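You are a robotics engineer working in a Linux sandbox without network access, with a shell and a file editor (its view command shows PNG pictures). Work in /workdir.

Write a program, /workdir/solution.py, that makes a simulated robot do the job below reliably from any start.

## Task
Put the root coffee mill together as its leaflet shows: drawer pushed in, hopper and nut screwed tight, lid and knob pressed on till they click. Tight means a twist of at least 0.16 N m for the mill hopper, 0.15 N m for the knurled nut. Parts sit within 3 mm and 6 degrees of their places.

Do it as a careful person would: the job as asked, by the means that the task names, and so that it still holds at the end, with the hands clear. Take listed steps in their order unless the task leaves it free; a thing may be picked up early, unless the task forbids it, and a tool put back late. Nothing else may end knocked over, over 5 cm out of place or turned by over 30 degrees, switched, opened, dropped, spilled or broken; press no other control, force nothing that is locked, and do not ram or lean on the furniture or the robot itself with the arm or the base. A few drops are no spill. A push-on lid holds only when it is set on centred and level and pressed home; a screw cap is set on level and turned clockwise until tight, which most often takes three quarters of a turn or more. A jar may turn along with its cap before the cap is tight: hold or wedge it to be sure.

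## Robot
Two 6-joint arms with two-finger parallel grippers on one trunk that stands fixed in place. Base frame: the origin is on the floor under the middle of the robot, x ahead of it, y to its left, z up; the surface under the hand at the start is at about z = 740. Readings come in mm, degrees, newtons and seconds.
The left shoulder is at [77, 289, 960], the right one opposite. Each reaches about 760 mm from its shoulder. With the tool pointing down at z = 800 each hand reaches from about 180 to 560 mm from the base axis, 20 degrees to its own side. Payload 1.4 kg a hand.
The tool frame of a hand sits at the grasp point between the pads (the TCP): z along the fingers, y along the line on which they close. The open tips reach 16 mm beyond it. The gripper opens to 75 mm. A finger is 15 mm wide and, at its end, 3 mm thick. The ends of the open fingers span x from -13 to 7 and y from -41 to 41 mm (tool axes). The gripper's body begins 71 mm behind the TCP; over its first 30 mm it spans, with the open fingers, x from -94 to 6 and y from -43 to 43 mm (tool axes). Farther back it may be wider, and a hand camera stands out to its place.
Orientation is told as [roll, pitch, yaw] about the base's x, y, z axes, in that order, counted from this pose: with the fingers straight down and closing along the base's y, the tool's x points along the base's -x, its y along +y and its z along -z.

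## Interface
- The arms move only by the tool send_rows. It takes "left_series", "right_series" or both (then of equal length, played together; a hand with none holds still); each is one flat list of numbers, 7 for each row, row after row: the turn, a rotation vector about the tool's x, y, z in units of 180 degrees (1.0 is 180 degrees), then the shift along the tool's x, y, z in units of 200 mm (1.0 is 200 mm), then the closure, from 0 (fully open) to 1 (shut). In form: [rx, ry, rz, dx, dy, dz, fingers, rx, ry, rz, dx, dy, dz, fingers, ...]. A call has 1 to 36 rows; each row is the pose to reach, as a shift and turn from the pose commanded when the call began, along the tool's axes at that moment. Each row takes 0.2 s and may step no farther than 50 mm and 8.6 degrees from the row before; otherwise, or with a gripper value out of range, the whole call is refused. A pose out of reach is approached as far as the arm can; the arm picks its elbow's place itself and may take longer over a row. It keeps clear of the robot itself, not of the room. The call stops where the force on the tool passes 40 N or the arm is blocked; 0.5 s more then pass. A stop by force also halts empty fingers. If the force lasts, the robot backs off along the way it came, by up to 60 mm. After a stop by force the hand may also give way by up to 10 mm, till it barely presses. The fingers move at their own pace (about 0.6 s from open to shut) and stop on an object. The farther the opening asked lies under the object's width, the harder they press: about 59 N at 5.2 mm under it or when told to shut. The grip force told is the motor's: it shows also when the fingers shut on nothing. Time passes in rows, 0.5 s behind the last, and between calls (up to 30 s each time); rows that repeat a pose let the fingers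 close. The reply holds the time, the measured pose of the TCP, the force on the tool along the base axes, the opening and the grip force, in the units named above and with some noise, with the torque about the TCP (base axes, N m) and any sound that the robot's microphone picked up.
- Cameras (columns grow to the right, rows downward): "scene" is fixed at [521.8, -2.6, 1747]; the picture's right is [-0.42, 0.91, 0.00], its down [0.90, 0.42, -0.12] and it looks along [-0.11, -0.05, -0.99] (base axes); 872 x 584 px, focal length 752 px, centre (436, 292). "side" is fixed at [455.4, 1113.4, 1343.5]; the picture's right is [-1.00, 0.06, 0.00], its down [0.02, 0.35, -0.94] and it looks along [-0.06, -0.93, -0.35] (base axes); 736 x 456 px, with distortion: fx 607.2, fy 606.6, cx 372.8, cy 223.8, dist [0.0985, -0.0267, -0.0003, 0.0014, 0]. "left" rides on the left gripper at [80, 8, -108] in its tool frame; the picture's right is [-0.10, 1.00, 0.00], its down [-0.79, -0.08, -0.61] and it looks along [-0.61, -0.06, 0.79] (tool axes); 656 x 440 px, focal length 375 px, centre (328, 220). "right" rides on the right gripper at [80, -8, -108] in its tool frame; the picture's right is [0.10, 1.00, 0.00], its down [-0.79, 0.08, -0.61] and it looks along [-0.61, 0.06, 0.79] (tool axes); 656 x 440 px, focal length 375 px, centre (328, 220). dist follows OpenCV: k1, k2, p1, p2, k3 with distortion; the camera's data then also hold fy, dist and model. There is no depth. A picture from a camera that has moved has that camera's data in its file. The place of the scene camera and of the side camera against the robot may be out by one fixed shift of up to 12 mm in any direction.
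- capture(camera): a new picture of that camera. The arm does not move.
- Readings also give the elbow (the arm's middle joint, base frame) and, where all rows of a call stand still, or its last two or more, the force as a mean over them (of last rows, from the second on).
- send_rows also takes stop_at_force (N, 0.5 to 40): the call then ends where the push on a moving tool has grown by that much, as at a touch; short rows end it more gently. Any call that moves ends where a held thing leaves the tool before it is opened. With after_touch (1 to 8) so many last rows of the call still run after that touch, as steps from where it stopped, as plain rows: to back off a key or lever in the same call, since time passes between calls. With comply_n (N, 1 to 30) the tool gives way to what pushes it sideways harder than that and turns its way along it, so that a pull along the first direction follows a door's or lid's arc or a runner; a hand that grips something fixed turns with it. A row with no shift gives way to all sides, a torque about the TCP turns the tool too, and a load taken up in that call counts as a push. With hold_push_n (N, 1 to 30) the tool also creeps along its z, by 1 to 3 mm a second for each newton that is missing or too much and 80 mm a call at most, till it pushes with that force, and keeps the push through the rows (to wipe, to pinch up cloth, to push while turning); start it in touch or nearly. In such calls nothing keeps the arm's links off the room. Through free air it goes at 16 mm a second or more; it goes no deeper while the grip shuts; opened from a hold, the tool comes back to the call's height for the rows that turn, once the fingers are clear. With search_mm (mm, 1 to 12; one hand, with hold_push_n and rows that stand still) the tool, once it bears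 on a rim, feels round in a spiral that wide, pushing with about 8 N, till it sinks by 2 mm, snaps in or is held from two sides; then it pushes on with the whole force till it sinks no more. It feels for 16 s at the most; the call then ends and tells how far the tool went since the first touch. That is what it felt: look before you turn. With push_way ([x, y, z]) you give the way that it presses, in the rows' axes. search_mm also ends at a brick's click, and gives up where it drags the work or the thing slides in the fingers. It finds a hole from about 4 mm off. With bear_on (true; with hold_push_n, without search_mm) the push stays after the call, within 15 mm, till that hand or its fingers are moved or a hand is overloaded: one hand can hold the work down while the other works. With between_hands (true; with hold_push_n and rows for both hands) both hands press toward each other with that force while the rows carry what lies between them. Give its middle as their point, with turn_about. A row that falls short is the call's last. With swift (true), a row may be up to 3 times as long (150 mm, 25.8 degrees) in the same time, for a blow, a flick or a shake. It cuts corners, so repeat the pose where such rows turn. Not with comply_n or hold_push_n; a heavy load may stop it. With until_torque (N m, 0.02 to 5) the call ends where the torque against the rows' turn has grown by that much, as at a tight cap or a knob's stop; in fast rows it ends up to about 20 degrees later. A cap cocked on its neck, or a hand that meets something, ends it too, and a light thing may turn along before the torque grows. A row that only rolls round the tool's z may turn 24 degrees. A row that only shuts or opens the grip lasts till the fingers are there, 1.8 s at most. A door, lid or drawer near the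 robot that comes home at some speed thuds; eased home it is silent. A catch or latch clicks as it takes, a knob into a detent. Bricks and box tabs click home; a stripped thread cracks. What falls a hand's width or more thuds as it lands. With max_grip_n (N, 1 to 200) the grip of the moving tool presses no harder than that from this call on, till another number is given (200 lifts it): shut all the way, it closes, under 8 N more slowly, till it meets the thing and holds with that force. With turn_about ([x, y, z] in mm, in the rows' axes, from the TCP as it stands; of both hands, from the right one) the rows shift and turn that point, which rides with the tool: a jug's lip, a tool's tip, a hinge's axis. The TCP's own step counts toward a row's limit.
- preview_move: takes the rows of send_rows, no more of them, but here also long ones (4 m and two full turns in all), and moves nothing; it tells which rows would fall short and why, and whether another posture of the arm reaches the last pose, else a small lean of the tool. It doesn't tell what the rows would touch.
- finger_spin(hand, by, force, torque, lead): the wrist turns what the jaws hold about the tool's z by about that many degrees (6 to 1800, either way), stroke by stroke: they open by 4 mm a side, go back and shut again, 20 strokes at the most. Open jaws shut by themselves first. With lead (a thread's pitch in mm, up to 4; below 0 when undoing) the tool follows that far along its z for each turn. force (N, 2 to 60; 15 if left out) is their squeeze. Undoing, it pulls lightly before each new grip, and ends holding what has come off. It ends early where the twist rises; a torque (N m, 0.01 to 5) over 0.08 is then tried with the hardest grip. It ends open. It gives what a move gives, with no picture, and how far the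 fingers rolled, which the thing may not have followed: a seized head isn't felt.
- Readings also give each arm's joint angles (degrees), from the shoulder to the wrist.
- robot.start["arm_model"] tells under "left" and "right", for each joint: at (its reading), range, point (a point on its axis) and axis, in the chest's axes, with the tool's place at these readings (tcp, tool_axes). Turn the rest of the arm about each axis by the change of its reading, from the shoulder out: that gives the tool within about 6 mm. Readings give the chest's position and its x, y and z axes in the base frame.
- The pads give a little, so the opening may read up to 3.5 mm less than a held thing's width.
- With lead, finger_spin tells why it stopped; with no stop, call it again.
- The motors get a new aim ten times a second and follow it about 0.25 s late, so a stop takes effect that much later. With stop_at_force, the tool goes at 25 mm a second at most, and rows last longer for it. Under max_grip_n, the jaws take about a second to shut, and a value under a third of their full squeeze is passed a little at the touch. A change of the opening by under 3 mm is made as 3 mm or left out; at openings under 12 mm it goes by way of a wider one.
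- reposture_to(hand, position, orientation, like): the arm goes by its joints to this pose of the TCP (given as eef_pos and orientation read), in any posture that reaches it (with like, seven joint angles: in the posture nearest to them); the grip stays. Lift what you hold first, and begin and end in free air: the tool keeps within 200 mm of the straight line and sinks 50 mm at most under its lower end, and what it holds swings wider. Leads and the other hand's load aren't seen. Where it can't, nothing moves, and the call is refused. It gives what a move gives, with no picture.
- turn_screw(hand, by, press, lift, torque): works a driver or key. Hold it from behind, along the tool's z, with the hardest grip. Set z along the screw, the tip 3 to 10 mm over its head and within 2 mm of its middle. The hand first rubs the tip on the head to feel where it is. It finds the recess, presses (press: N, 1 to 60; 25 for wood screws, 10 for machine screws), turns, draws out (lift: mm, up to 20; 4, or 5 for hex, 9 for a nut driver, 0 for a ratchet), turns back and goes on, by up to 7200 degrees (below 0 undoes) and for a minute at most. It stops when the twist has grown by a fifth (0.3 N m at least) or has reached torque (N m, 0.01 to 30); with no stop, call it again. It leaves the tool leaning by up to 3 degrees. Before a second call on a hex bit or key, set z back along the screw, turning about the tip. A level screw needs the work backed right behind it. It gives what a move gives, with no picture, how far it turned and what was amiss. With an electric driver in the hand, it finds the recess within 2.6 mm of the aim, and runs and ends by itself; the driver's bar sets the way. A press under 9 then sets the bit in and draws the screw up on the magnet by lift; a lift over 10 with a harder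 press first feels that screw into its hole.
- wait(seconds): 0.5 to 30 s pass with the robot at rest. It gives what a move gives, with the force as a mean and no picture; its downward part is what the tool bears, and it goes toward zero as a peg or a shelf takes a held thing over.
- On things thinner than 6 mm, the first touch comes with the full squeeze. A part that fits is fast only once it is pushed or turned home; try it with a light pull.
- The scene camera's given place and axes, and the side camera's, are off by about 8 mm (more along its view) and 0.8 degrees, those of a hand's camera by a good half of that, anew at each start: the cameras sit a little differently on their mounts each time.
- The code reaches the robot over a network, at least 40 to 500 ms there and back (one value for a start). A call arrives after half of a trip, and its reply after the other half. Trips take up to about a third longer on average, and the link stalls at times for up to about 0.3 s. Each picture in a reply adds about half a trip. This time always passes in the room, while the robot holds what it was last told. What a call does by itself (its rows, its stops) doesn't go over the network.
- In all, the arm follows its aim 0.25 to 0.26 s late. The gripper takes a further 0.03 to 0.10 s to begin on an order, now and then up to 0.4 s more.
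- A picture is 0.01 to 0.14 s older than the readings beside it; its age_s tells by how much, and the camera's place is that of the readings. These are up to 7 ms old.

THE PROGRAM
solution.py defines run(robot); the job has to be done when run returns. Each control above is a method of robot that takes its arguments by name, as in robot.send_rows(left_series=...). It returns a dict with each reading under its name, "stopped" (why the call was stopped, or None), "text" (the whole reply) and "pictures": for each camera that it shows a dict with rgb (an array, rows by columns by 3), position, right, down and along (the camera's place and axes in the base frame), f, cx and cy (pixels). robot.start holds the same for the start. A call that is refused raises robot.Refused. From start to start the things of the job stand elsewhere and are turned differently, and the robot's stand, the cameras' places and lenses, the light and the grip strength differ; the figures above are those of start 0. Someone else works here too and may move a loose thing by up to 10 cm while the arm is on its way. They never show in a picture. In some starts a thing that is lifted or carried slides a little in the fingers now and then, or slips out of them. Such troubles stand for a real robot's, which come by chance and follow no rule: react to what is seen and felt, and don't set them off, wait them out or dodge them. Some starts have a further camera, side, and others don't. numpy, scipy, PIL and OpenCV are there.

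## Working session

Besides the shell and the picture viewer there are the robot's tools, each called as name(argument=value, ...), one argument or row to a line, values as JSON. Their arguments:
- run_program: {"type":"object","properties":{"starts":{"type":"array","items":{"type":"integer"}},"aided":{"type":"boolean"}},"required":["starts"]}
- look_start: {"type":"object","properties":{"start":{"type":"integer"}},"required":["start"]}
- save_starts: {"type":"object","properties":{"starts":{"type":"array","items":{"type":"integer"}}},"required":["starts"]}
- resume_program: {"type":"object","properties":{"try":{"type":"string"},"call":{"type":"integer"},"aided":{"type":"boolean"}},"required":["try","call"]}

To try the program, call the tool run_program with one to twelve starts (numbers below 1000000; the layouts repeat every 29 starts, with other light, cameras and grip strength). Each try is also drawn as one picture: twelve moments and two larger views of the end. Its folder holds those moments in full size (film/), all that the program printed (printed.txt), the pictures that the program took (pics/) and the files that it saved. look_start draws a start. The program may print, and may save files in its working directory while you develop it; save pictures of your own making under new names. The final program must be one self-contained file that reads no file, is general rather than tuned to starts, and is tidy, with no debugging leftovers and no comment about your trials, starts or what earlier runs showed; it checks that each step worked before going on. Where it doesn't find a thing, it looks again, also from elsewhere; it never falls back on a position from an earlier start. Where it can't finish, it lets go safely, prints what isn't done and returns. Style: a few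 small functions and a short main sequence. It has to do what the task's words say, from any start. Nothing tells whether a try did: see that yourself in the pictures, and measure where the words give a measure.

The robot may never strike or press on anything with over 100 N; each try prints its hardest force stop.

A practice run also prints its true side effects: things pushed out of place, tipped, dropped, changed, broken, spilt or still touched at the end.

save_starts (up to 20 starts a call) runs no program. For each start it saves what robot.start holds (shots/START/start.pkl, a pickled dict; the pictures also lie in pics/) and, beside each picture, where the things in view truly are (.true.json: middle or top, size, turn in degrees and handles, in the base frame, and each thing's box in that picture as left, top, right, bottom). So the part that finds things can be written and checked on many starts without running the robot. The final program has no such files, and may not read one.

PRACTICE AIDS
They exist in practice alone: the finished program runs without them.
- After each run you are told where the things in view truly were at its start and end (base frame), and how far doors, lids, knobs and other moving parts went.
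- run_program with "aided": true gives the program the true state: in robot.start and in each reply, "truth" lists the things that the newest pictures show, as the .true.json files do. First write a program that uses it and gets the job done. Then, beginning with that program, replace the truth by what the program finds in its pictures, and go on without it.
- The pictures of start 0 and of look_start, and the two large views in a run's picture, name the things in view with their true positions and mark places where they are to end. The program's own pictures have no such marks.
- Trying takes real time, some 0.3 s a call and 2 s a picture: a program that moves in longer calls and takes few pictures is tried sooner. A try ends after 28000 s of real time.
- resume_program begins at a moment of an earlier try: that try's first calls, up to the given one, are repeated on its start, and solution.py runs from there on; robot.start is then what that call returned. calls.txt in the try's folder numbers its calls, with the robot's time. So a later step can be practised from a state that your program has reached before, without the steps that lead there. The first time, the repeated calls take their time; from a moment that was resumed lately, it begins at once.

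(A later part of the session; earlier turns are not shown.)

```bash
cd /workdir; cat src/7_hands.py src/8_job.py
```

```text
# ---------------------------------------------------------------- looking, taking and carrying

PARK = {'left': np.array([75.0, -10, 95, 80, 0, 0]), 'right': np.array([-75.0, -10, 95, 80, 0, 0])}
FIXED = spread(0.05, 0.05, 0.05, 0.05, 0.05, 0.05)
FIRM_GRIP, SLID_GRIP = spread(1, 0.5, 1, 0.4, 1.3, 0.4), spread(3, 0.7, 3, 1, 5, 1.5)
ON_MILL = {'drawer': spread(4, 0.5, 0.5, 0.1, 0.1, 0.5), 'crank': spread(0.4, 0.4, 2, 1, 3, 3),
           'spindle': spread(0.5, 0.5, 3, 1, 1, 3), 'knob': spread(2, 2, 3, 1, 1, 0.01)}


def merit(found):
    return (found.support - 0.3) * found.count


def centre(name, pose):
    return apply(pose, [middle_of(SHAPES[name])])[0]


class Hands:
    """Both arms at the bench; one works while the other is parked."""

    def __init__(self, robot):
        self.robot, self.arms = robot, [Arm(robot, side) for side in SHOULDER]
        for arm in self.arms:
            arm.calibrate_camera()
            arm.follow([arm.raised(arm.pose, [1070 - arm.pose[2, 3]])[0], PARK[arm.side]], speed=40)
        self.arm, self.clicked = self.arms[0], set()
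        self.held = self.carry = self.gripped = self.in_hand = self.origin = None
        overview = self.overview()
        self.bench = Bench(overview, find_mill([overview] + [View(robot.start['pictures'][side]) for side in SHOULDER]))
        self.planner = Planner(self.bench, self.arms)
        self.bench.survey(overview, list(SHAPES))
        for arm in self.arms:
            self.align(arm)

    def travel(self, goal):
        load = apply(self.in_hand, corners_of(SHAPES[self.held])) if self.held else np.zeros((0, 3))
        self.arm.follow(self.planner.route(self.arm, goal, load))

    def park(self):
        if abs(self.arm.q - PARK[self.arm.side]).max() > 8:
            self.travel(self.arm.pose_at(PARK[self.arm.side]))

    def use(self, arm):
        if arm is not self.arm and self.arm is not self.bench.guard:
            self.park()
        self.arm = arm

    def withdraw(self):
        """Parks the working arm, then the one that stands guard."""
        if self.bench.guard:
            self.use(self.bench.guard)
            self.bench.guard = None
        self.park()
        for arm in self.arms:
            if arm.closure > 0.9:
                arm.set_gap(40)

    def overview(self):
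        return View(self.robot.capture(camera='scene')['pictures']['scene'])

    def survey(self):
        """Finds the standing parts anew with the scene camera."""
        bench = self.bench
        self.withdraw()
        bench.overview = self.overview()
        standing = [name for name, pose in bench.loose.items() if stands(pose) and name not in bench.doubtful]
        bench.doubtful.update(bench.loose)
        bench.survey(bench.overview, standing)

    def look_at(self, target, distance, without=(), side=0):
        """A view of a point with the hand camera; the mill, where it shows, corrects the arm's errors."""
        self.travel(self.planner.viewpoint(self.arm, target, distance, without, side))
        view = self.arm.look()
        self.see_mill(view, unsure=without)
        return view

    def align(self, arm):
        """Lets an arm learn its errors from two views of the mill."""
        bench, seen = self.bench, 0
        self.use(arm)
        for distance, side in ((300, 0), (200, 0), (300, 30), (200, -30), (250, 60)):
            self.travel(self.planner.viewpoint(arm, bench.mill[:3, 3] + 60 * UP, distance, ['mill'], side))
            view = arm.look()
            for _, guess in search(view, MILL_FROM_ABOVE, bench.mill[:2, 3], 90, yaws(180))[:1]:
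                seen += self.see_mill(view, guess @ spin('z', -90 * round(yaw_of(inv(bench.mill) @ guess) / 90)))
            if seen == 2:
                return
        raise Trouble(f'the {arm.side} camera does not see the mill')

    def in_view(self, without):
        """What may hide things from the camera."""
        held = [(SHAPES[self.held], self.arm.pose @ self.in_hand)] if self.held else []
        return held + list(self.bench.things([*without, 'shelf', 'leaflet']).values())

    def see_mill(self, view, guess=None, unsure=()):
        """Corrects the arm's errors by the mill and those of its parts whose place is sure."""
        bench, turning = self.bench, ['knob'] if self.held == 'knob' else ['crank', 'knob']
        sure = [name for name in bench.fitted if name not in (*unsure, *turning)]
        others = self.in_view(['mill', *sure])
        return self.arm.observe(view, bench.assembly(sure), bench.mill, FIXED, others, guess) is not None

    def see_fitted(self, name, view=None, swing=180):
        """Measures a part on the mill; tells whether it is seen there. The crank may have swung round."""
        arm, bench = self.arm, self.bench
        if view is None:
            view = arm.look()
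            self.see_mill(view, unsure=[name])
        shape, pose, others = SHAPES[name], bench.fitted[name], self.in_view([name])
        if name == 'crank':
            level = upright(*pose[:3, 3], yaw_of(pose))
            turned = [level @ spin('z', turn) @ spin('y', dip) for turn in range(-swing, swing, 3) for dip in (-7, 0, 7)]
            pose = max(turned, key=lambda option: confirmed(view, shape, option, others))
        pose = arm.observe(view, shape, pose, ON_MILL.get(name, spread(0.6, 0.6, 3, 1, 1, 0.01)), others)
        if pose is not None:
            bench.fitted[name] = pose
        return pose is not None

    def see_part(self, name, view, radius=0):
        """Measures where a loose part is, seeking it first within the radius; tells whether it is there."""
        bench = self.bench
        shape, pose, colours = SHAPES[name], bench.loose[name], SHAPES[name]
        in_block = name == 'spindle' and stands(pose)
        if in_block:
            shape, pose, colours = BLOCK + [Placed(shape, shift(z=2))], bench.block, SPINDLE_IN_BLOCK
        others = self.in_view([name, 'block'] if in_block else [name])
        if radius:
            turns = yaws(PERIOD.get(name) if stands(pose) else 360) @ pose
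            found = search(view, colours, apply(pose, [middle_of(colours)])[0], radius, turns)
            if not found or found[0][0] < 0.3:
                return False
            more = range(-45, 45, 15) if in_block else (0, 180) if len(turns) > 1 else ()
            guesses = resting(colours, apply(found[0][1], [middle_of(colours)])[0],
                              np.array([pose] + [spin('z', turn) @ found[0][1] for turn in more]))
            pose = max((fit(view, shape, guess, on_table(name, guess, 4, 6), others) for guess in guesses), key=merit).pose
        elif len(edges_in_view(view, shape, pose, others)) < 40:
            return True
        pose = self.arm.observe(view, shape, pose, on_table(name, pose, 3, 3), others)
        if pose is not None:
            bench.put(name, pose)
        return pose is not None

    def inspect(self, name):
        """Looks at a loose part from near; tells whether it is about where it was thought to be."""
        bench, before = self.bench, self.bench.loose[name]
        seen = self.see_part(name, self.look_at(centre(name, before) * (1, 1, 0) + (TABLE + 12) * UP, 190, [name]), 40)
        if not seen:
            self.survey()
        moved = difference(bench.loose[name], before)
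        if not seen and norm(moved[:3]) < 12:
            bench.doubtful.add(name)
        return seen and norm(moved[:3]) < 12 and abs(wrap(moved[5], 90 if name == 'spindle' else 360)) < 15

    def examine(self, name, guess):
        """Tells from two sides how a doubtful part lies near a guess; True if it is there."""
        bench, shape, place = self.bench, SHAPES[name], centre(name, guess)
        bench.loose[name], options = guess, None
        self.use(self.planner.nearest_arm(place))
        for side in (-30, 30):
            view = self.look_at(place, 190, [name], side)
            if options is None:
                found = bench.sightings(view, name, place, 40)
                if not found:
                    return False
                place = centre(name, found[0])
                guesses = [likeness(view, shape, pose, 10) for pose in resting(shape, place, stances(name))]
                options = [(0, pose, 0) for _, pose in sorted(guesses, key=first, reverse=True)[:24]]
            others, tried, options = self.in_view([name]), options, []
            for score, pose, _ in tried:
                found = fit(view, shape, pose, tumbling(name, pose, 3, 9 if side < 0 else 3), others)
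                level = centre(name, resting(shape, place, found.pose))[2]
                pose = resting(shape, view.on_level(view.pixels(centre(name, found.pose)[None]), level)[0], found.pose)
                options.append((score + merit(found) * (1.15 if stands(pose) else 1), pose, found.support))
            options = sorted(options, key=first, reverse=True)[:10]
        _, pose, support = options[0]
        if support > 0.36:
            bench.put(name, upright(*pose[:3, 3], yaw_of(bench.block)) if name == 'spindle' and stands(pose) else pose)
        return support > 0.36

    def sweep(self, name):
        """Where a doubtful part may be: in the scene picture, at its last place, or as the hand cameras see the table."""
        bench, last = self.bench, self.bench.loose.get(name)
        self.withdraw()
        bench.overview = self.overview()
        if last is not None:
            yield from bench.sightings(bench.overview, name, last[:2, 3], 130)
            yield last
        yield from bench.sightings(bench.overview, name, bench.mill[:2, 3], 440)
        for place in apply(bench.mill, circle(170, 0, count=6)[:, :3]):
            self.use(self.planner.nearest_arm(place))
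            yield from bench.sightings(self.look_at(place, 300), name, place, 150)

    def clear_doubts(self, needed):
        """Seeks the parts that have fallen or were moved, and the needed one if it has not been seen."""
        bench = self.bench
        for name in sorted(bench.doubtful & {needed, *bench.loose}):
            if not any(self.examine(name, guess) for guess in self.sweep(name)):
                bench.loose.pop(name, None)
        if needed in bench.doubtful:
            raise Trouble(f'the {needed} was not found')

    def fit_held(self, view, in_hand, slack):
        """Fits the held part; slack is how it may have moved, in tool axes."""
        follow = to_vector(inv(in_hand) @ np.array([from_vector(step) for step in np.eye(6)]) @ in_hand).T
        follow[5] *= self.held in KEYED
        doubt = follow @ slack @ follow.T + FIXED
        return fit(view, SHAPES[self.held], self.arm.pose @ in_hand, doubt, self.in_view([])[1:])

    def see_held(self, view):
        """Measures how the part sits in the fingers, where it may have slid or tipped."""
        found, slid = (self.fit_held(view, self.gripped, slack) for slack in (FIRM_GRIP, SLID_GRIP))
        if max(found.support, slid.support) < 0.45:
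            drops = np.arange(3, min(corners_of(SHAPES[self.held])[:, 2].max() - self.carry.hold.tip, 45), 6)
            guesses = [shift(z=10) @ spin('y', tip) @ shift(z=-10) @ self.gripped @ shift(z=-drop)
                       for drop in drops for tip in (-10, 0, 10)]
            slid = max([slid] + [self.fit_held(view, guess, SLID_GRIP) for guess in guesses], key=lambda f: f.support)
        if slid.support > max(found.support + 0.06, 0.36):
            found, self.gripped = slid, inv(self.arm.pose) @ slid.pose
        if found.support < 0.27:
            raise Trouble(f'the {self.held} has shifted in the fingers')
        self.in_hand = inv(self.arm.pose) @ found.pose

    def grip(self, name, hold, force=200):
        self.arm.set_gap(0, max_grip_n=force)
        if abs(self.arm.gap - hold.width + 1.5) > 4:
            raise Trouble(f'the fingers missed the {name}')

    def hold(self, carry, pose):
        """Shuts the fingers on a part that is at this pose."""
        self.in_hand = self.gripped = inv(self.arm.pose) @ pose
        self.grip(carry.name, carry.hold)
        self.held, self.carry = carry.name, carry

    def take(self, carry):
        """Picks a part up from the table; tells whether it was still there."""
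        arm, bench, name = self.arm, self.bench, carry.name
        arm.set_gap(carry.hold.opening)
        tool = bench.loose[name] @ carry.tool
        above = np.clip(apply(bench.loose[name], corners_of(SHAPES[name]))[:, 2].max() - tool[2, 3] + 23, 20, 30)
        self.travel(shift(z=above) @ tool)
        for approach in (arm.move, lambda goal: arm.settle(goal, (1.5, 1.5, 1.5))):
            view = arm.look()
            self.see_mill(view)
            if not self.see_part(name, view):
                arm.lift(30)
                return False
            approach(bench.loose[name] @ carry.tool)
        bench.doubtful.add(name)
        self.hold(carry, bench.loose[name])
        self.origin = bench.loose.pop(name)
        bench.doubtful.remove(name)
        for _ in range(3):
            missing = self.origin[2, 3] + 25 - (arm.pose @ self.in_hand)[2, 3]
            if missing > 7:
                arm.lift(missing)
                if carry.fits:
                    self.see_held(arm.look())
        return True

    def carry_to(self, goal):
        self.travel(goal @ inv(self.in_hand))

    def locate(self):
        """Measures the held part against the mill and gives its pose in the mill's frame."""
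        view = self.arm.look()
        self.see_mill(view)
        self.see_held(view)
        return inv(self.bench.mill) @ self.arm.pose @ self.in_hand

    def line_up(self, goal, within):
        """Brings the held part to a pose at the mill, by sight."""
        for _ in range(6):
            self.locate()
            if self.arm.is_at(goal, within, self.in_hand):
                break
            self.arm.move(goal, self.in_hand)

    def release(self):
        """Opens the fingers and tells where the part was left."""
        pose = self.arm.pose @ self.in_hand
        self.arm.relax()
        self.arm.set_gap(self.carry.hold.opening)
        self.held = None
        return pose

    def put_down(self, goal):
        """Leaves the held part on the table; if it was not upright, it has to be sought again."""
        name, arm, bench = self.held, self.arm, self.bench
        self.carry_to(shift(z=20) @ goal)
        arm.move(shift(z=-2) @ goal, self.in_hand, free=False)
        bench.put(name, self.release())
        if tilt_of(goal) > 1 or not stands(self.origin):
            bench.doubtful.add(name)
        arm.lift(25)

    def recover(self):
        """Puts back what is still held, withdraws and looks anew."""
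        arm, bench, name = self.arm, self.bench, self.held
        pose = arm.pose @ self.in_hand if name else None
        if name and arm.gap > 2:
            local = inv(bench.mill) @ pose
            if name == 'drawer' and local[0, 3] < 105 and abs(local[1, 3]) < 20 and local[2, 3] < 30:
                arm.move(shift(*(108 - local[0, 3]) * bench.mill[:3, 0]) @ arm.pose)
< truncated lines 305-312 >
...    bench.loose.setdefault(name, resting(SHAPES[name], centre(name, pose), pose))
            bench.doubtful.add(name)
        self.survey()


# ---------------------------------------------------------------- the steps of the job

# Heights over the table at which a part can catch on its way down, and last the one at which it rests.
LEDGES = {'spindle': (80, 64.2), 'burr': (88, 82), 'hopper': (86.5,), 'lid': (167.7, 163, 154.9, 148.8, 126.5),
          'spacer': (167.7, 159.6, 153.5, 142.7), 'crank': (167.7, 159.6, 152.8), 'nut': (167,), 'knob': (178.5, 164.5)}
# Where to try next when it has caught: along and across the line of sight, and turned.
SEEKING = [(0, 0, 0), (0, 0, 0), (1, 0, 5), (-1, 0, -5), (0, 1, 0), (0, -1, 0), (2, 0, 10), (-2, 0, -10),
           (1, 1, 5), (-1, -1, -5), (1, -1, 0), (-1, 1, 0)]
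SPINDLE_TOP = [Round('steel', (80, 89.3), (6, 6), 't')] + SHAPES['spindle'][3:]
SNUG, TIGHT = 0.2, 0.42    # N m; the second is a reading, of which up to 0.2 is the wrist's own friction
SQUEEZE = {'hopper': 20, 'nut': 40}


def at_height(pose, height):
    return shift(z=TABLE + height - pose[2, 3]) @ pose


def fetch(hands, name):
    """Takes a part and brings it before its seat, having set aside what is in the way."""
    for _ in range(12):
        hands.clear_doubts(name)
        carry = hands.planner.next_carry(name)
        hands.use(carry.arm)
        if hands.inspect(carry.name) and hands.take(carry):
            if carry.fits:
                return hands.carry_to(shift_by(hands.planner.seats(name)[1]) @ carry.goal)
            hands.put_down(carry.goal)
    raise Trouble(f'the way for the {name} could not be cleared')


def sink(hands, aim, ledges):
    """Lowers the held part past ledge after ledge, leaning on it where it catches. Gives its height in the end."""
    for ledge in ledges:
        passed = ledge + 4 if ledge == ledges[-1] else ledge - 2.5
        height = (hands.arm.pose @ hands.in_hand)[2, 3] - TABLE
        if height > passed or ledge == ledges[-1]:
            hands.arm.move(at_height(aim, ledge - 5), hands.in_hand, speed=2.5, free=False)
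            height = hands.locate()[2, 3]
        if height > passed:
            hands.arm.lean(-6 * UP, hands.in_hand)
            height = hands.locate()[2, 3]
        if height > passed:
            break
    return height


def lower(hands, name):
    """Lets the held part down onto its seat; where it catches, lifts it and tries a little aside."""
    arm, ledges, beyond = hands.arm, np.array(LEDGES[name]), 0.0

    def goal():
        return upright(*hands.bench.home(name)[:3, 3], yaw_of(hands.carry.goal))

    height = hands.locate()[2, 3]
    for level in (OVER_SPINDLE - 3, ledges[0] + 12):
        if height > level + 2 and level > ledges[0] + 10:
            hands.line_up(at_height(goal(), level), (2.5, 5, 2))
    for along, across, turn in SEEKING:
        ledges = ledges[min((ledges > height + 2.5).sum(), len(ledges) - 1):]
        outside = ledges[0] == LEDGES[name][0]
        sight = goal()[:3, 3] - (arm.pose @ arm.mount)[:3, 3]
        step, turn = (1.7, 0) if outside else (0.9, turn * (name == 'crank'))
        aside = apply(spin('z', bearing(sight)), [(step * along - beyond, step * across, 0)])[0]
        aim = shift_by(aside) @ goal() @ spin('z', turn)
        hands.line_up(at_height(aim, ledges[0] + 7), (0.9, 4, 1.2))
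        height = sink(hands, aim, ledges)
        if height < min(ledges[-1] + 4, ledges[-2:].mean() if len(ledges) > 1 else np.inf):
            return
        if abs(height - LEDGES[name][0]) < 2.5:
            beyond = np.clip(0.7 * (height - ledges[0]) * norm(sight[:2]) / max(-sight[2], 50), -1.5, 1.5)
        arm.move(at_height(aim, ARRIVAL[name] if name == 'knob' else height + 7), hands.in_hand, speed=4)
        if name == 'knob':
            hands.see_fitted('crank', swing=15)
            height = ARRIVAL[name]
    raise Trouble(f'the {name} does not go on')


def leave(hands, name):
    """Lets a part go on the mill and lifts the hand off it."""
    if hands.held:
        hands.bench.fitted[name] = hands.release()
    hands.arm.lift(35)


def check(hands, name):
    """Looks whether a part is home, from up to three places."""
    bench, home, seen = hands.bench, hands.bench.home(name), False
    target = home[:3, 3] + corners_of(SHAPES[name])[:, 2].max() * UP + (name == 'drawer') * 33 * home[:3, 0]
    for side in (None, 0, 40):
        if hands.see_fitted(name, None if side is None else hands.look_at(target, 160, [name], side)):
            seen, pose = True, bench.fitted[name]
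            miss = norm(pose[:3, 3] - home[:3, 3]) - 1.5 * (name in hands.clicked)
            if miss < (2 if side is None else 2.5) and tilt_of(pose) < (12 if name == 'crank' else 5):
                if name != 'crank':
                    bench.fitted[name] = upright(*home[:3, 3], yaw_of(home if name == 'drawer' else pose))
                return
    if not seen:
        bench.loose[name] = resting(SHAPES[name], home[:3, 3], bench.fitted.pop(name))
        bench.doubtful.add(name)
    raise Trouble(f'the {name} is not home')


def reach(hands, name, tool, hold):
    """Brings the open hand around a part on the mill; tool is the TCP pose from its base, in the room's axes."""
    arm, fitted = hands.arm, hands.bench.fitted
    arm.set_gap(hold.opening)
    hands.travel(shift_by(fitted[name][:3, 3] + 25 * UP) @ tool)
    hands.see_fitted(name)
    arm.move(shift_by(fitted[name][:3, 3]) @ tool)
    hands.see_fitted(name)
    arm.settle(shift_by(fitted[name][:3, 3]) @ tool, (2, 2.5, 2))


def bring(hands, name):
    """Has a part in hand on its seat: fetches it, or takes hold again where an earlier go left it."""
    bench = hands.bench
    if name in bench.fitted:
        carry = hands.planner.regrip(name)
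        hands.use(carry.arm)
        reach(hands, name, spin('z', yaw_of(carry.goal)) @ carry.tool, carry.hold)
        hands.hold(carry, upright(*bench.fitted[name][:3, 3], yaw_of(carry.goal)))
        del bench.fitted[name]
    else:
        fetch(hands, name)
    lower(hands, name)


def set_on(hands, name):
    bring(hands, name)
    leave(hands, name)
    check(hands, name)


def read_square(hands, name):
    """Finds how the spindle's square is turned, from three sides."""
    pose, scores = hands.bench.fitted[name], 0
    hands.use(hands.planner.nearest_arm(pose[:3, 3]))
    options = pose @ yaws(90, 5)
    for side in (-45, 0, 45):
        view = hands.look_at(pose[:3, 3] + 93 * UP, 130, [name], side)
        fits = [fit(view, SPINDLE_TOP, option, spread(0.7, 0.7, 0.7, 0.05, 0.05, 1)) for option in options]
        scores += np.array([(found.support - 0.2) * found.count for found in fits])
    hands.bench.fitted[name] = options[np.argmax(2 * scores + np.roll(scores, 1) + np.roll(scores, -1))]


def set_crank(hands, name):
    if name not in hands.bench.fitted:
        read_square(hands, 'spindle')
    set_on(hands, name)


def press(hands, name):
    """Presses the held part down, harder and harder; gives up where it yields without a click."""
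    arm, clicks = hands.arm, hands.arm.clicks
    arm.relax()
    rest, place = arm.command, arm.pose @ hands.in_hand
    for force in range(4, 49, 4):
        stopped = arm.play(np.linspace(arm.command, rest + arm.preload(-force * UP, hands.in_hand), 5)[1:])
        gone = difference(arm.pose @ hands.in_hand, place)
        if stopped or arm.clicks > clicks or norm(gone[:2]) > 12 or gone[2] < -5 - force / 3:
            break
    if not stopped:
        arm.play(np.linspace(arm.command, rest, 8)[1:])


def press_on(hands, name):
    """Sets a part on and presses it till it clicks."""
    if name not in hands.clicked or name not in hands.bench.fitted:
        clicks = sum(arm.clicks for arm in hands.arms)
        bring(hands, name)
        if sum(arm.clicks for arm in hands.arms) == clicks:
            press(hands, name)
        if sum(arm.clicks for arm in hands.arms) == clicks:
            raise Trouble(f'the {name} does not click')
        hands.clicked.add(name)
        leave(hands, name)
    if name == 'knob':
        crank_direction(hands)
        hands.bench.fitted[name] = hands.bench.home(name)
    check(hands, name)


def slide_in(hands, name):
    """Slides the drawer in as far as the grip allows, then pushes it home with the fingertips."""
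    bench, home, out = hands.bench, hands.bench.home(name), hands.bench.mill[:3, 0]
    if name not in bench.fitted:
        fetch(hands, name)
        goal = hands.carry.goal
        hands.line_up(shift_by(51 * out) @ goal, (0.9, 1.2, 0.8))
        hands.arm.move(shift_by(35 * out) @ goal, hands.in_hand, speed=3, free=False)
        if hands.locate()[0, 3] > (inv(bench.mill) @ goal)[0, 3] + 42:
            raise Trouble('the drawer does not go in')
        hands.arm.move(shift(z=-1.5) @ goal, hands.in_hand, speed=5, free=False)
        hands.locate()
        leave(hands, name)
    arm, tool = hands.planner.drawer_push()
    hands.use(arm)
    arm.set_gap(30)
    hands.travel(shift_by(((bench.fitted[name] - home)[:3, 3] @ out + 14) * out) @ tool)
    hands.see_mill(arm.look(), unsure=[name])
    arm.move(shift_by(-2 * out) @ tool, speed=4, free=False)
    rest = arm.command
    arm.play(np.linspace(rest, rest + arm.preload(-7 * out, FINGERTIP), 7)[1:])
    arm.play(np.linspace(arm.command, rest, 5)[1:])
    arm.move(shift_by(25 * out) @ tool)
    bench.fitted[name] = home
    hands.travel(hands.planner.viewpoint(arm, apply(bench.mill, [(52, 0, 35)])[0], 170, [name]))
    check(hands, name)


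def turning(hands, angle, step):
    """Commands that turn the hand about the spindle, bearing lightly down."""
    arm = hands.arm
    turns = hands.bench.about_axis(np.linspace(0, angle, int(abs(angle) / step) + 2)[1:])
    return arm.joints_for(turns @ arm.pose) + arm.droop + arm.preload(-4 * UP)


def twist(hands, angle):
    """Turns what the fingers hold; tells whether its resistance ended the stroke."""
    aims = turning(hands, angle, 5)
    return bool(hands.arm.play([*aims, aims[-1] - hands.arm.preload(-4 * UP)], until_torque=SNUG))


def pull_tight(hands, angle):
    """Turns on in small steps; tells whether the twist got high enough."""
    arm = hands.arm
    for aim in turning(hands, angle, 3):
        if arm.play([aim]) or arm.twist > TIGHT:
            break
    tight = arm.twist > TIGHT
    arm.relax()
    return tight


def tighten(hands, name, stroke):
    """Screws a cap down stroke by stroke, and pulls it tight once it resists."""
    arm, hold, bench, home, snug = stroke.arm, HOLDS[name][0], hands.bench, hands.bench.home(name), False
    hands.use(arm)
    reach(hands, name, spin('z', yaw_of(home)) @ stroke.tool, hold)
    for _ in range(int(3600 / stroke.angle)):
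        hands.grip(name, hold, SQUEEZE[name])
        tight = snug and pull_tight(hands, -min(stroke.angle, 60))
        snug = not snug and twist(hands, -stroke.angle)
        arm.set_gap(hold.opening)
        above = bench.fitted[name][2, 3] - home[2, 3]
        if tight and above < 1.8:
            return leave(hands, name)
        grip = shift(z=above) @ home @ stroke.tool
        arm.move(grip, speed=30)
        if not hands.see_fitted(name):
            raise Trouble(f'the {name} is not seen')
        arm.settle(grip, (2.5, 3, 3))
    raise Trouble(f'the {name} does not screw down')


def start_thread(hands, name):
    """Sets a cap on and gives it its first part of a turn."""
    if name not in hands.bench.fitted:
        bring(hands, name)
        twist(hands, -FIRST_STROKE)
        leave(hands, name)


def screw_hopper(hands, name):
    start_thread(hands, name)
    tighten(hands, name, hands.planner.stroke(name))
    check(hands, name)


def crank_direction(hands):
    """Looks from above how far the crank is turned from the leaflet's direction."""
    bench = hands.bench
    for side in (0, 40, -40):
        if hands.see_fitted('crank', hands.look_at(bench.mill[:3, 3] + 157 * UP, 200, ['crank', 'knob'], side)):
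            if 'knob' in bench.fitted:
                bench.fitted['knob'] = bench.home('knob')
            return wrap(yaw_of(bench.fitted['crank']) - yaw_of(bench.mill @ HOMES['crank']))
    raise Trouble('the crank is not seen')


def screw_nut(hands, name):
    """The spindle turns along with the nut, so the other hand stops the crank meanwhile."""
    start_thread(hands, name)
    crank_direction(hands)
    stroke, stop = hands.planner.crank_stop()
    guard = next(arm for arm in hands.arms if arm is not stroke.arm)
    hands.use(guard)
    guard.set_gap(0)
    hands.travel(shift(z=30) @ stop)
    hands.see_mill(guard.look(), unsure=[name])
    guard.move(stop)
    hands.see_mill(guard.look(), unsure=[name])
    guard.settle(stop, (3, 3, 3))
    hands.bench.guard = guard
    tighten(hands, name, stroke)
    check(hands, name)
    hands.withdraw()


def turn_crank(hands, direction, within):
    """Turns the crank by the tight nut to a direction, counted from the leaflet's."""
    stroke, hold = hands.planner.stroke('nut'), HOLDS['nut'][0]
    hands.use(stroke.arm)
    for _ in range(10):
        angle = np.clip(wrap(direction - crank_direction(hands)), -stroke.angle, stroke.angle)
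        if abs(angle) < within:
            return
        reach(hands, 'nut', spin('z', yaw_of(hands.bench.mill) - (stroke.angle + angle) / 2) @ stroke.tool, hold)
        hands.grip('nut', hold, SQUEEZE['nut'])
        twist(hands, angle)
        hands.arm.set_gap(hold.opening)
        leave(hands, 'nut')
    raise Trouble('the crank does not turn to its place')


def press_knob(hands, name):
    if name not in hands.bench.fitted:
        hands.clear_doubts(name)
        turn_crank(hands, hands.planner.handy_crank_direction(), 15)
    press_on(hands, name)


def aim_crank(hands, name):
    turn_crank(hands, 0, 2.5)


STEPS = [(slide_in, 'drawer'), (set_on, 'spindle'), (set_on, 'burr'), (screw_hopper, 'hopper'), (press_on, 'lid'),
         (set_on, 'spacer'), (set_crank, 'crank'), (screw_nut, 'nut'), (press_knob, 'knob'), (aim_crank, 'crank')]


def attempt(hands, step, name):
    """Does a step; after a trouble it recovers and tries again. Tells whether the step is done."""
    for count in range(8):
        try:
            if count:
                hands.recover()
            step(hands, name)
            return True
        except (Trouble, hands.robot.Refused) as trouble:
            print(f'Trouble with the {name}: {trouble}')
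    return False


def let_go(hands, _):
    if hands.held:
        hands.recover()
    hands.withdraw()


def run(robot):
    try:
        hands = Hands(robot)
    except Trouble as trouble:
        print('Nothing is done:', trouble)
        return
    left = list(STEPS)
    while left and attempt(hands, *left[0]):
        del left[0]
    attempt(hands, let_go, 'hands')
    print('Not done: ' + ', '.join(dict.fromkeys(name for _, name in left)) if left else 'The mill is put together.')
```

run_program(
  starts=[2,7],
)

```text
start 2: the program ran to its end; ended at 1357 s after 376 calls; force stops 0; side effects: none; picture: runs/032_start2/film.png
truly, at the start (base frame, mm): mill drawer middle [594.0, 237.0, 758.0], turned 114.0 degrees; burr spindle middle [535.0, -161.0, 794.0], turned -94.0 degrees; ring burr middle [461.0, 129.0, 748.0], turned 80.0 degrees; spacer ring middle [599.0, -144.0, 744.0], turned -40.0 degrees; mill crank middle [433.0, -212.0, 753.0], turned 153.0 degrees; mill hopper middle [379.0, 152.0, 765.0], turned 7.0 degrees; hopper lid middle [359.0, 22.0, 749.0], turned 76.0 degrees; knurled nut middle [571.0, 118.0, 748.0], turned 138.0 degrees; crank knob middle [390.0, -68.0, 754.0], turned 150.0 degrees; root coffee carton middle [347.0, 390.0, 750.0], turned 7.0 degrees; yellow mailer right front ear middle [322.0, 571.0, 741.0], turned to -0.0 degrees (shut 90.0, open 0.0); yellow mailer right inner wall middle [405.0, 494.0, 741.0], turned to 0.0 degrees (shut 90.0, open 0.0); yellow mailer right wall top middle [405.0, 527.0, 741.0], turned to 0.0 degrees (shut 90.0, open 0.0); yellow mailer right outer wall middle [405.0, 561.0, 741.0], turned to -0.0 degrees (shut 90.0, open 0.0); yellow mailer front wall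 middle [321.0, 690.0, 741.0], turned to 0.0 degrees (shut 90.0, open 0.0); wrapped soap middle [492.0, 395.0, 749.0], turned -5.0 degrees
truly, at the end (base frame, mm): mill drawer middle [347.0, -136.0, 758.0], turned 2.0 degrees; burr spindle middle [535.0, -161.0, 794.0], turned -94.0 degrees; ring burr middle [461.0, 129.0, 748.0], turned 80.0 degrees; spacer ring middle [599.0, -144.0, 744.0], turned -40.0 degrees; mill crank middle [433.0, -212.0, 753.0], turned 153.0 degrees; mill hopper middle [379.0, 152.0, 765.0], turned 7.0 degrees; hopper lid middle [296.0, 49.0, 749.0], turned 76.0 degrees; knurled nut middle [571.0, 118.0, 748.0], turned 138.0 degrees; crank knob middle [390.0, -68.0, 754.0], turned 150.0 degrees; flower drying tray middle [362.0, -570.0, 751.0], turned -90.0 degrees; leaf drying tray middle [362.0, -420.0, 751.0], turned -90.0 degrees; root coffee carton middle [347.0, 390.0, 750.0], turned 7.0 degrees; yellow mailer right wall top middle [405.0, 527.0, 741.0], turned to 0.0 degrees (shut 90.0, open 0.0); yellow mailer right outer wall middle [405.0, 561.0, 741.0], turned to -0.0 degrees (shut 90.0, open 0.0); yellow mailer right inner wall middle [405.0, 494.0, 741.0], turned to 0.0 degrees (shut 90.0, open 0.0)
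truly, parts that move: yellow mailer right front ear turns from 90 (shut) to 0 (open) degrees: -0 at the start, -0 to -0 on the way, -0 at the end; yellow mailer right inner wall turns from 90 (shut) to 0 (open) degrees: 0 at the start, 0 to 0 on the way, 0 at the end; yellow mailer right wall top turns from 90 (shut) to 0 (open) degrees: 0 at the start, 0 to 0 on the way, 0 at the end; yellow mailer right outer wall turns from 90 (shut) to 0 (open) degrees: -0 at the start, -0 to -0 on the way, -0 at the end; yellow mailer front wall turns from 90 (shut) to 0 (open) degrees: 0 at the start, 0 to 0 on the way, 0 at the end; yellow mailer right back ear turns from 90 (shut) to 0 (open) degrees: 0 at the start, 0 to 0 on the way, 0 at the end; yellow mailer right lid wing turns from 90 (shut) to 0 (open) degrees: 0 at the start, 0 to 0 on the way, 0 at the end
Trouble with the drawer: the drawer does not go in
Trouble with the drawer: the drawer does not go in
Trouble with the drawer: the drawer does not go in
Trouble with the drawer: the drawer does not go in
Trouble with the drawer: the drawer does not go in
Trouble with the drawer: the drawer does not go in
Trouble with the drawer: the drawer does not go in
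Trouble with the drawer: the drawer does not go in
Not done: drawer, spindle, burr, hopper, lid, spacer, crank, nut, knob

start 7: the program ran to its end; ended at 2152 s after 744 calls; force stops 1, the hardest at 70 N; side effects: none; picture: runs/032_start7/film.png
truly, at the start (base frame, mm): mill drawer middle [427.0, -162.0, 758.0], turned -10.0 degrees; burr spindle middle [474.0, -268.0, 794.0], turned -166.0 degrees; ring burr middle [543.0, 6.0, 748.0], turned -86.0 degrees; spacer ring middle [672.0, -116.0, 744.0], turned -37.0 degrees; mill crank middle [518.0, 131.0, 753.0], turned -25.0 degrees; mill hopper middle [654.0, 17.0, 765.0], turned -94.0 degrees; hopper lid middle [363.0, -300.0, 749.0], turned -169.0 degrees; knurled nut middle [284.0, -32.0, 748.0], turned -166.0 degrees; crank knob middle [439.0, 67.0, 754.0], turned 171.0 degrees; roof peg middle [252.0, -380.0, 760.0], turned -135.0 degrees; spindle block middle [474.0, -268.0, 748.0], turned -166.0 degrees; peg block middle [235.0, -397.0, 751.0], turned -135.0 degrees; roof peg middle [218.0, -414.0, 760.0], turned -135.0 degrees; leaf drying tray middle [136.0, -305.0, 751.0], turned -135.0 degrees; vent cowl middle [277.0, -475.0, 755.0], turned -135.0 degrees; coffee mill leaflet middle [676.0, -308.0, 873.0], turned -138.0 degrees
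truly, at the end (base frame, mm): mill drawer middle [551.0, -97.0, 770.0], turned -135.0 degrees; burr spindle middle [564.0, -111.0, 856.0], turned -165.0 degrees; ring burr middle [564.0, -111.0, 828.0], turned -63.0 degrees; spacer ring middle [672.0, -116.0, 744.0], turned -37.0 degrees; mill crank middle [518.0, 131.0, 753.0], turned -25.0 degrees; mill hopper middle [564.0, -111.0, 845.0], turned 31.0 degrees; hopper lid middle [564.0, -111.0, 874.0], turned -149.0 degrees; knurled nut middle [284.0, -32.0, 748.0], turned -166.0 degrees; crank knob middle [439.0, 67.0, 754.0], turned 171.0 degrees; root drying tray middle [153.0, -507.0, 751.0], turned -135.0 degrees; roof peg middle [218.0, -414.0, 760.0], turned -135.0 degrees; vent cowl middle [277.0, -475.0, 755.0], turned -135.0 degrees; peg block middle [235.0, -397.0, 751.0], turned -135.0 degrees; roof peg middle [252.0, -380.0, 760.0], turned -135.0 degrees; drying safe leaflet middle [227.0, -863.0, 873.0], turned -135.0 degrees; mesh screen middle [-88.0, -805.0, 799.0], turned -45.0 degrees
truly, parts that move: yellow mailer right inner wall turns from 90 (shut) to 0 (open) degrees: 0 at the start, 0 to 0 on the way, 0 at the end; yellow mailer right wall top turns from 90 (shut) to 0 (open) degrees: 0 at the start, 0 to 0 on the way, 0 at the end
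Trouble with the burr: the right arm did not arrive: stopped in row 9 (right hand): the held thing left the tool; the commanded pose is now the measured one
Trouble with the burr: the right arm did not arrive: stopped in row 6 (right hand): the held thing left the tool; the commanded pose is now the measured one
Trouble with the lid: the lid does not click
Trouble with the lid: the lid does not click
Trouble with the lid: the lid does not click
Trouble with the lid: the right arm did not arrive: stopped in row 17 (right hand): the arm was blocked; the commanded pose is now the measured one
Trouble with the lid: the right arm did not arrive: stopped in row 18 (right hand): the force on the tool passed its limit at 70 N (the readings are from after the stop); the commanded pose is now the measured one
Trouble with the lid: the right hand is held up
Trouble with the spacer: the right arm did not arrive: stopped in row 22 (right hand): the arm was blocked (hand on something outside); the commanded pose is now the measured one
Trouble with the spacer: the right arm did not arrive: out of reach
Trouble with the spacer: the right arm did not arrive: out of reach
Trouble with the spacer: the right arm did not arrive: out of reach
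Trouble with the spacer: the right arm did not arrive: out of reach
Trouble with the spacer: the right arm did not arrive: out of reach
Trouble with the spacer: the right hand cannot look there
Trouble with the spacer: the right arm did not arrive: out of reach
Trouble with the hands: the right arm did not arrive: out of reach
Trouble with the hands: the right arm did not arrive: out of reach
Trouble with the hands: the right arm did not arrive: out of reach
Trouble with the hands: the right arm did not arrive: out of reach
Not done: spacer, crank, nut, knob
```

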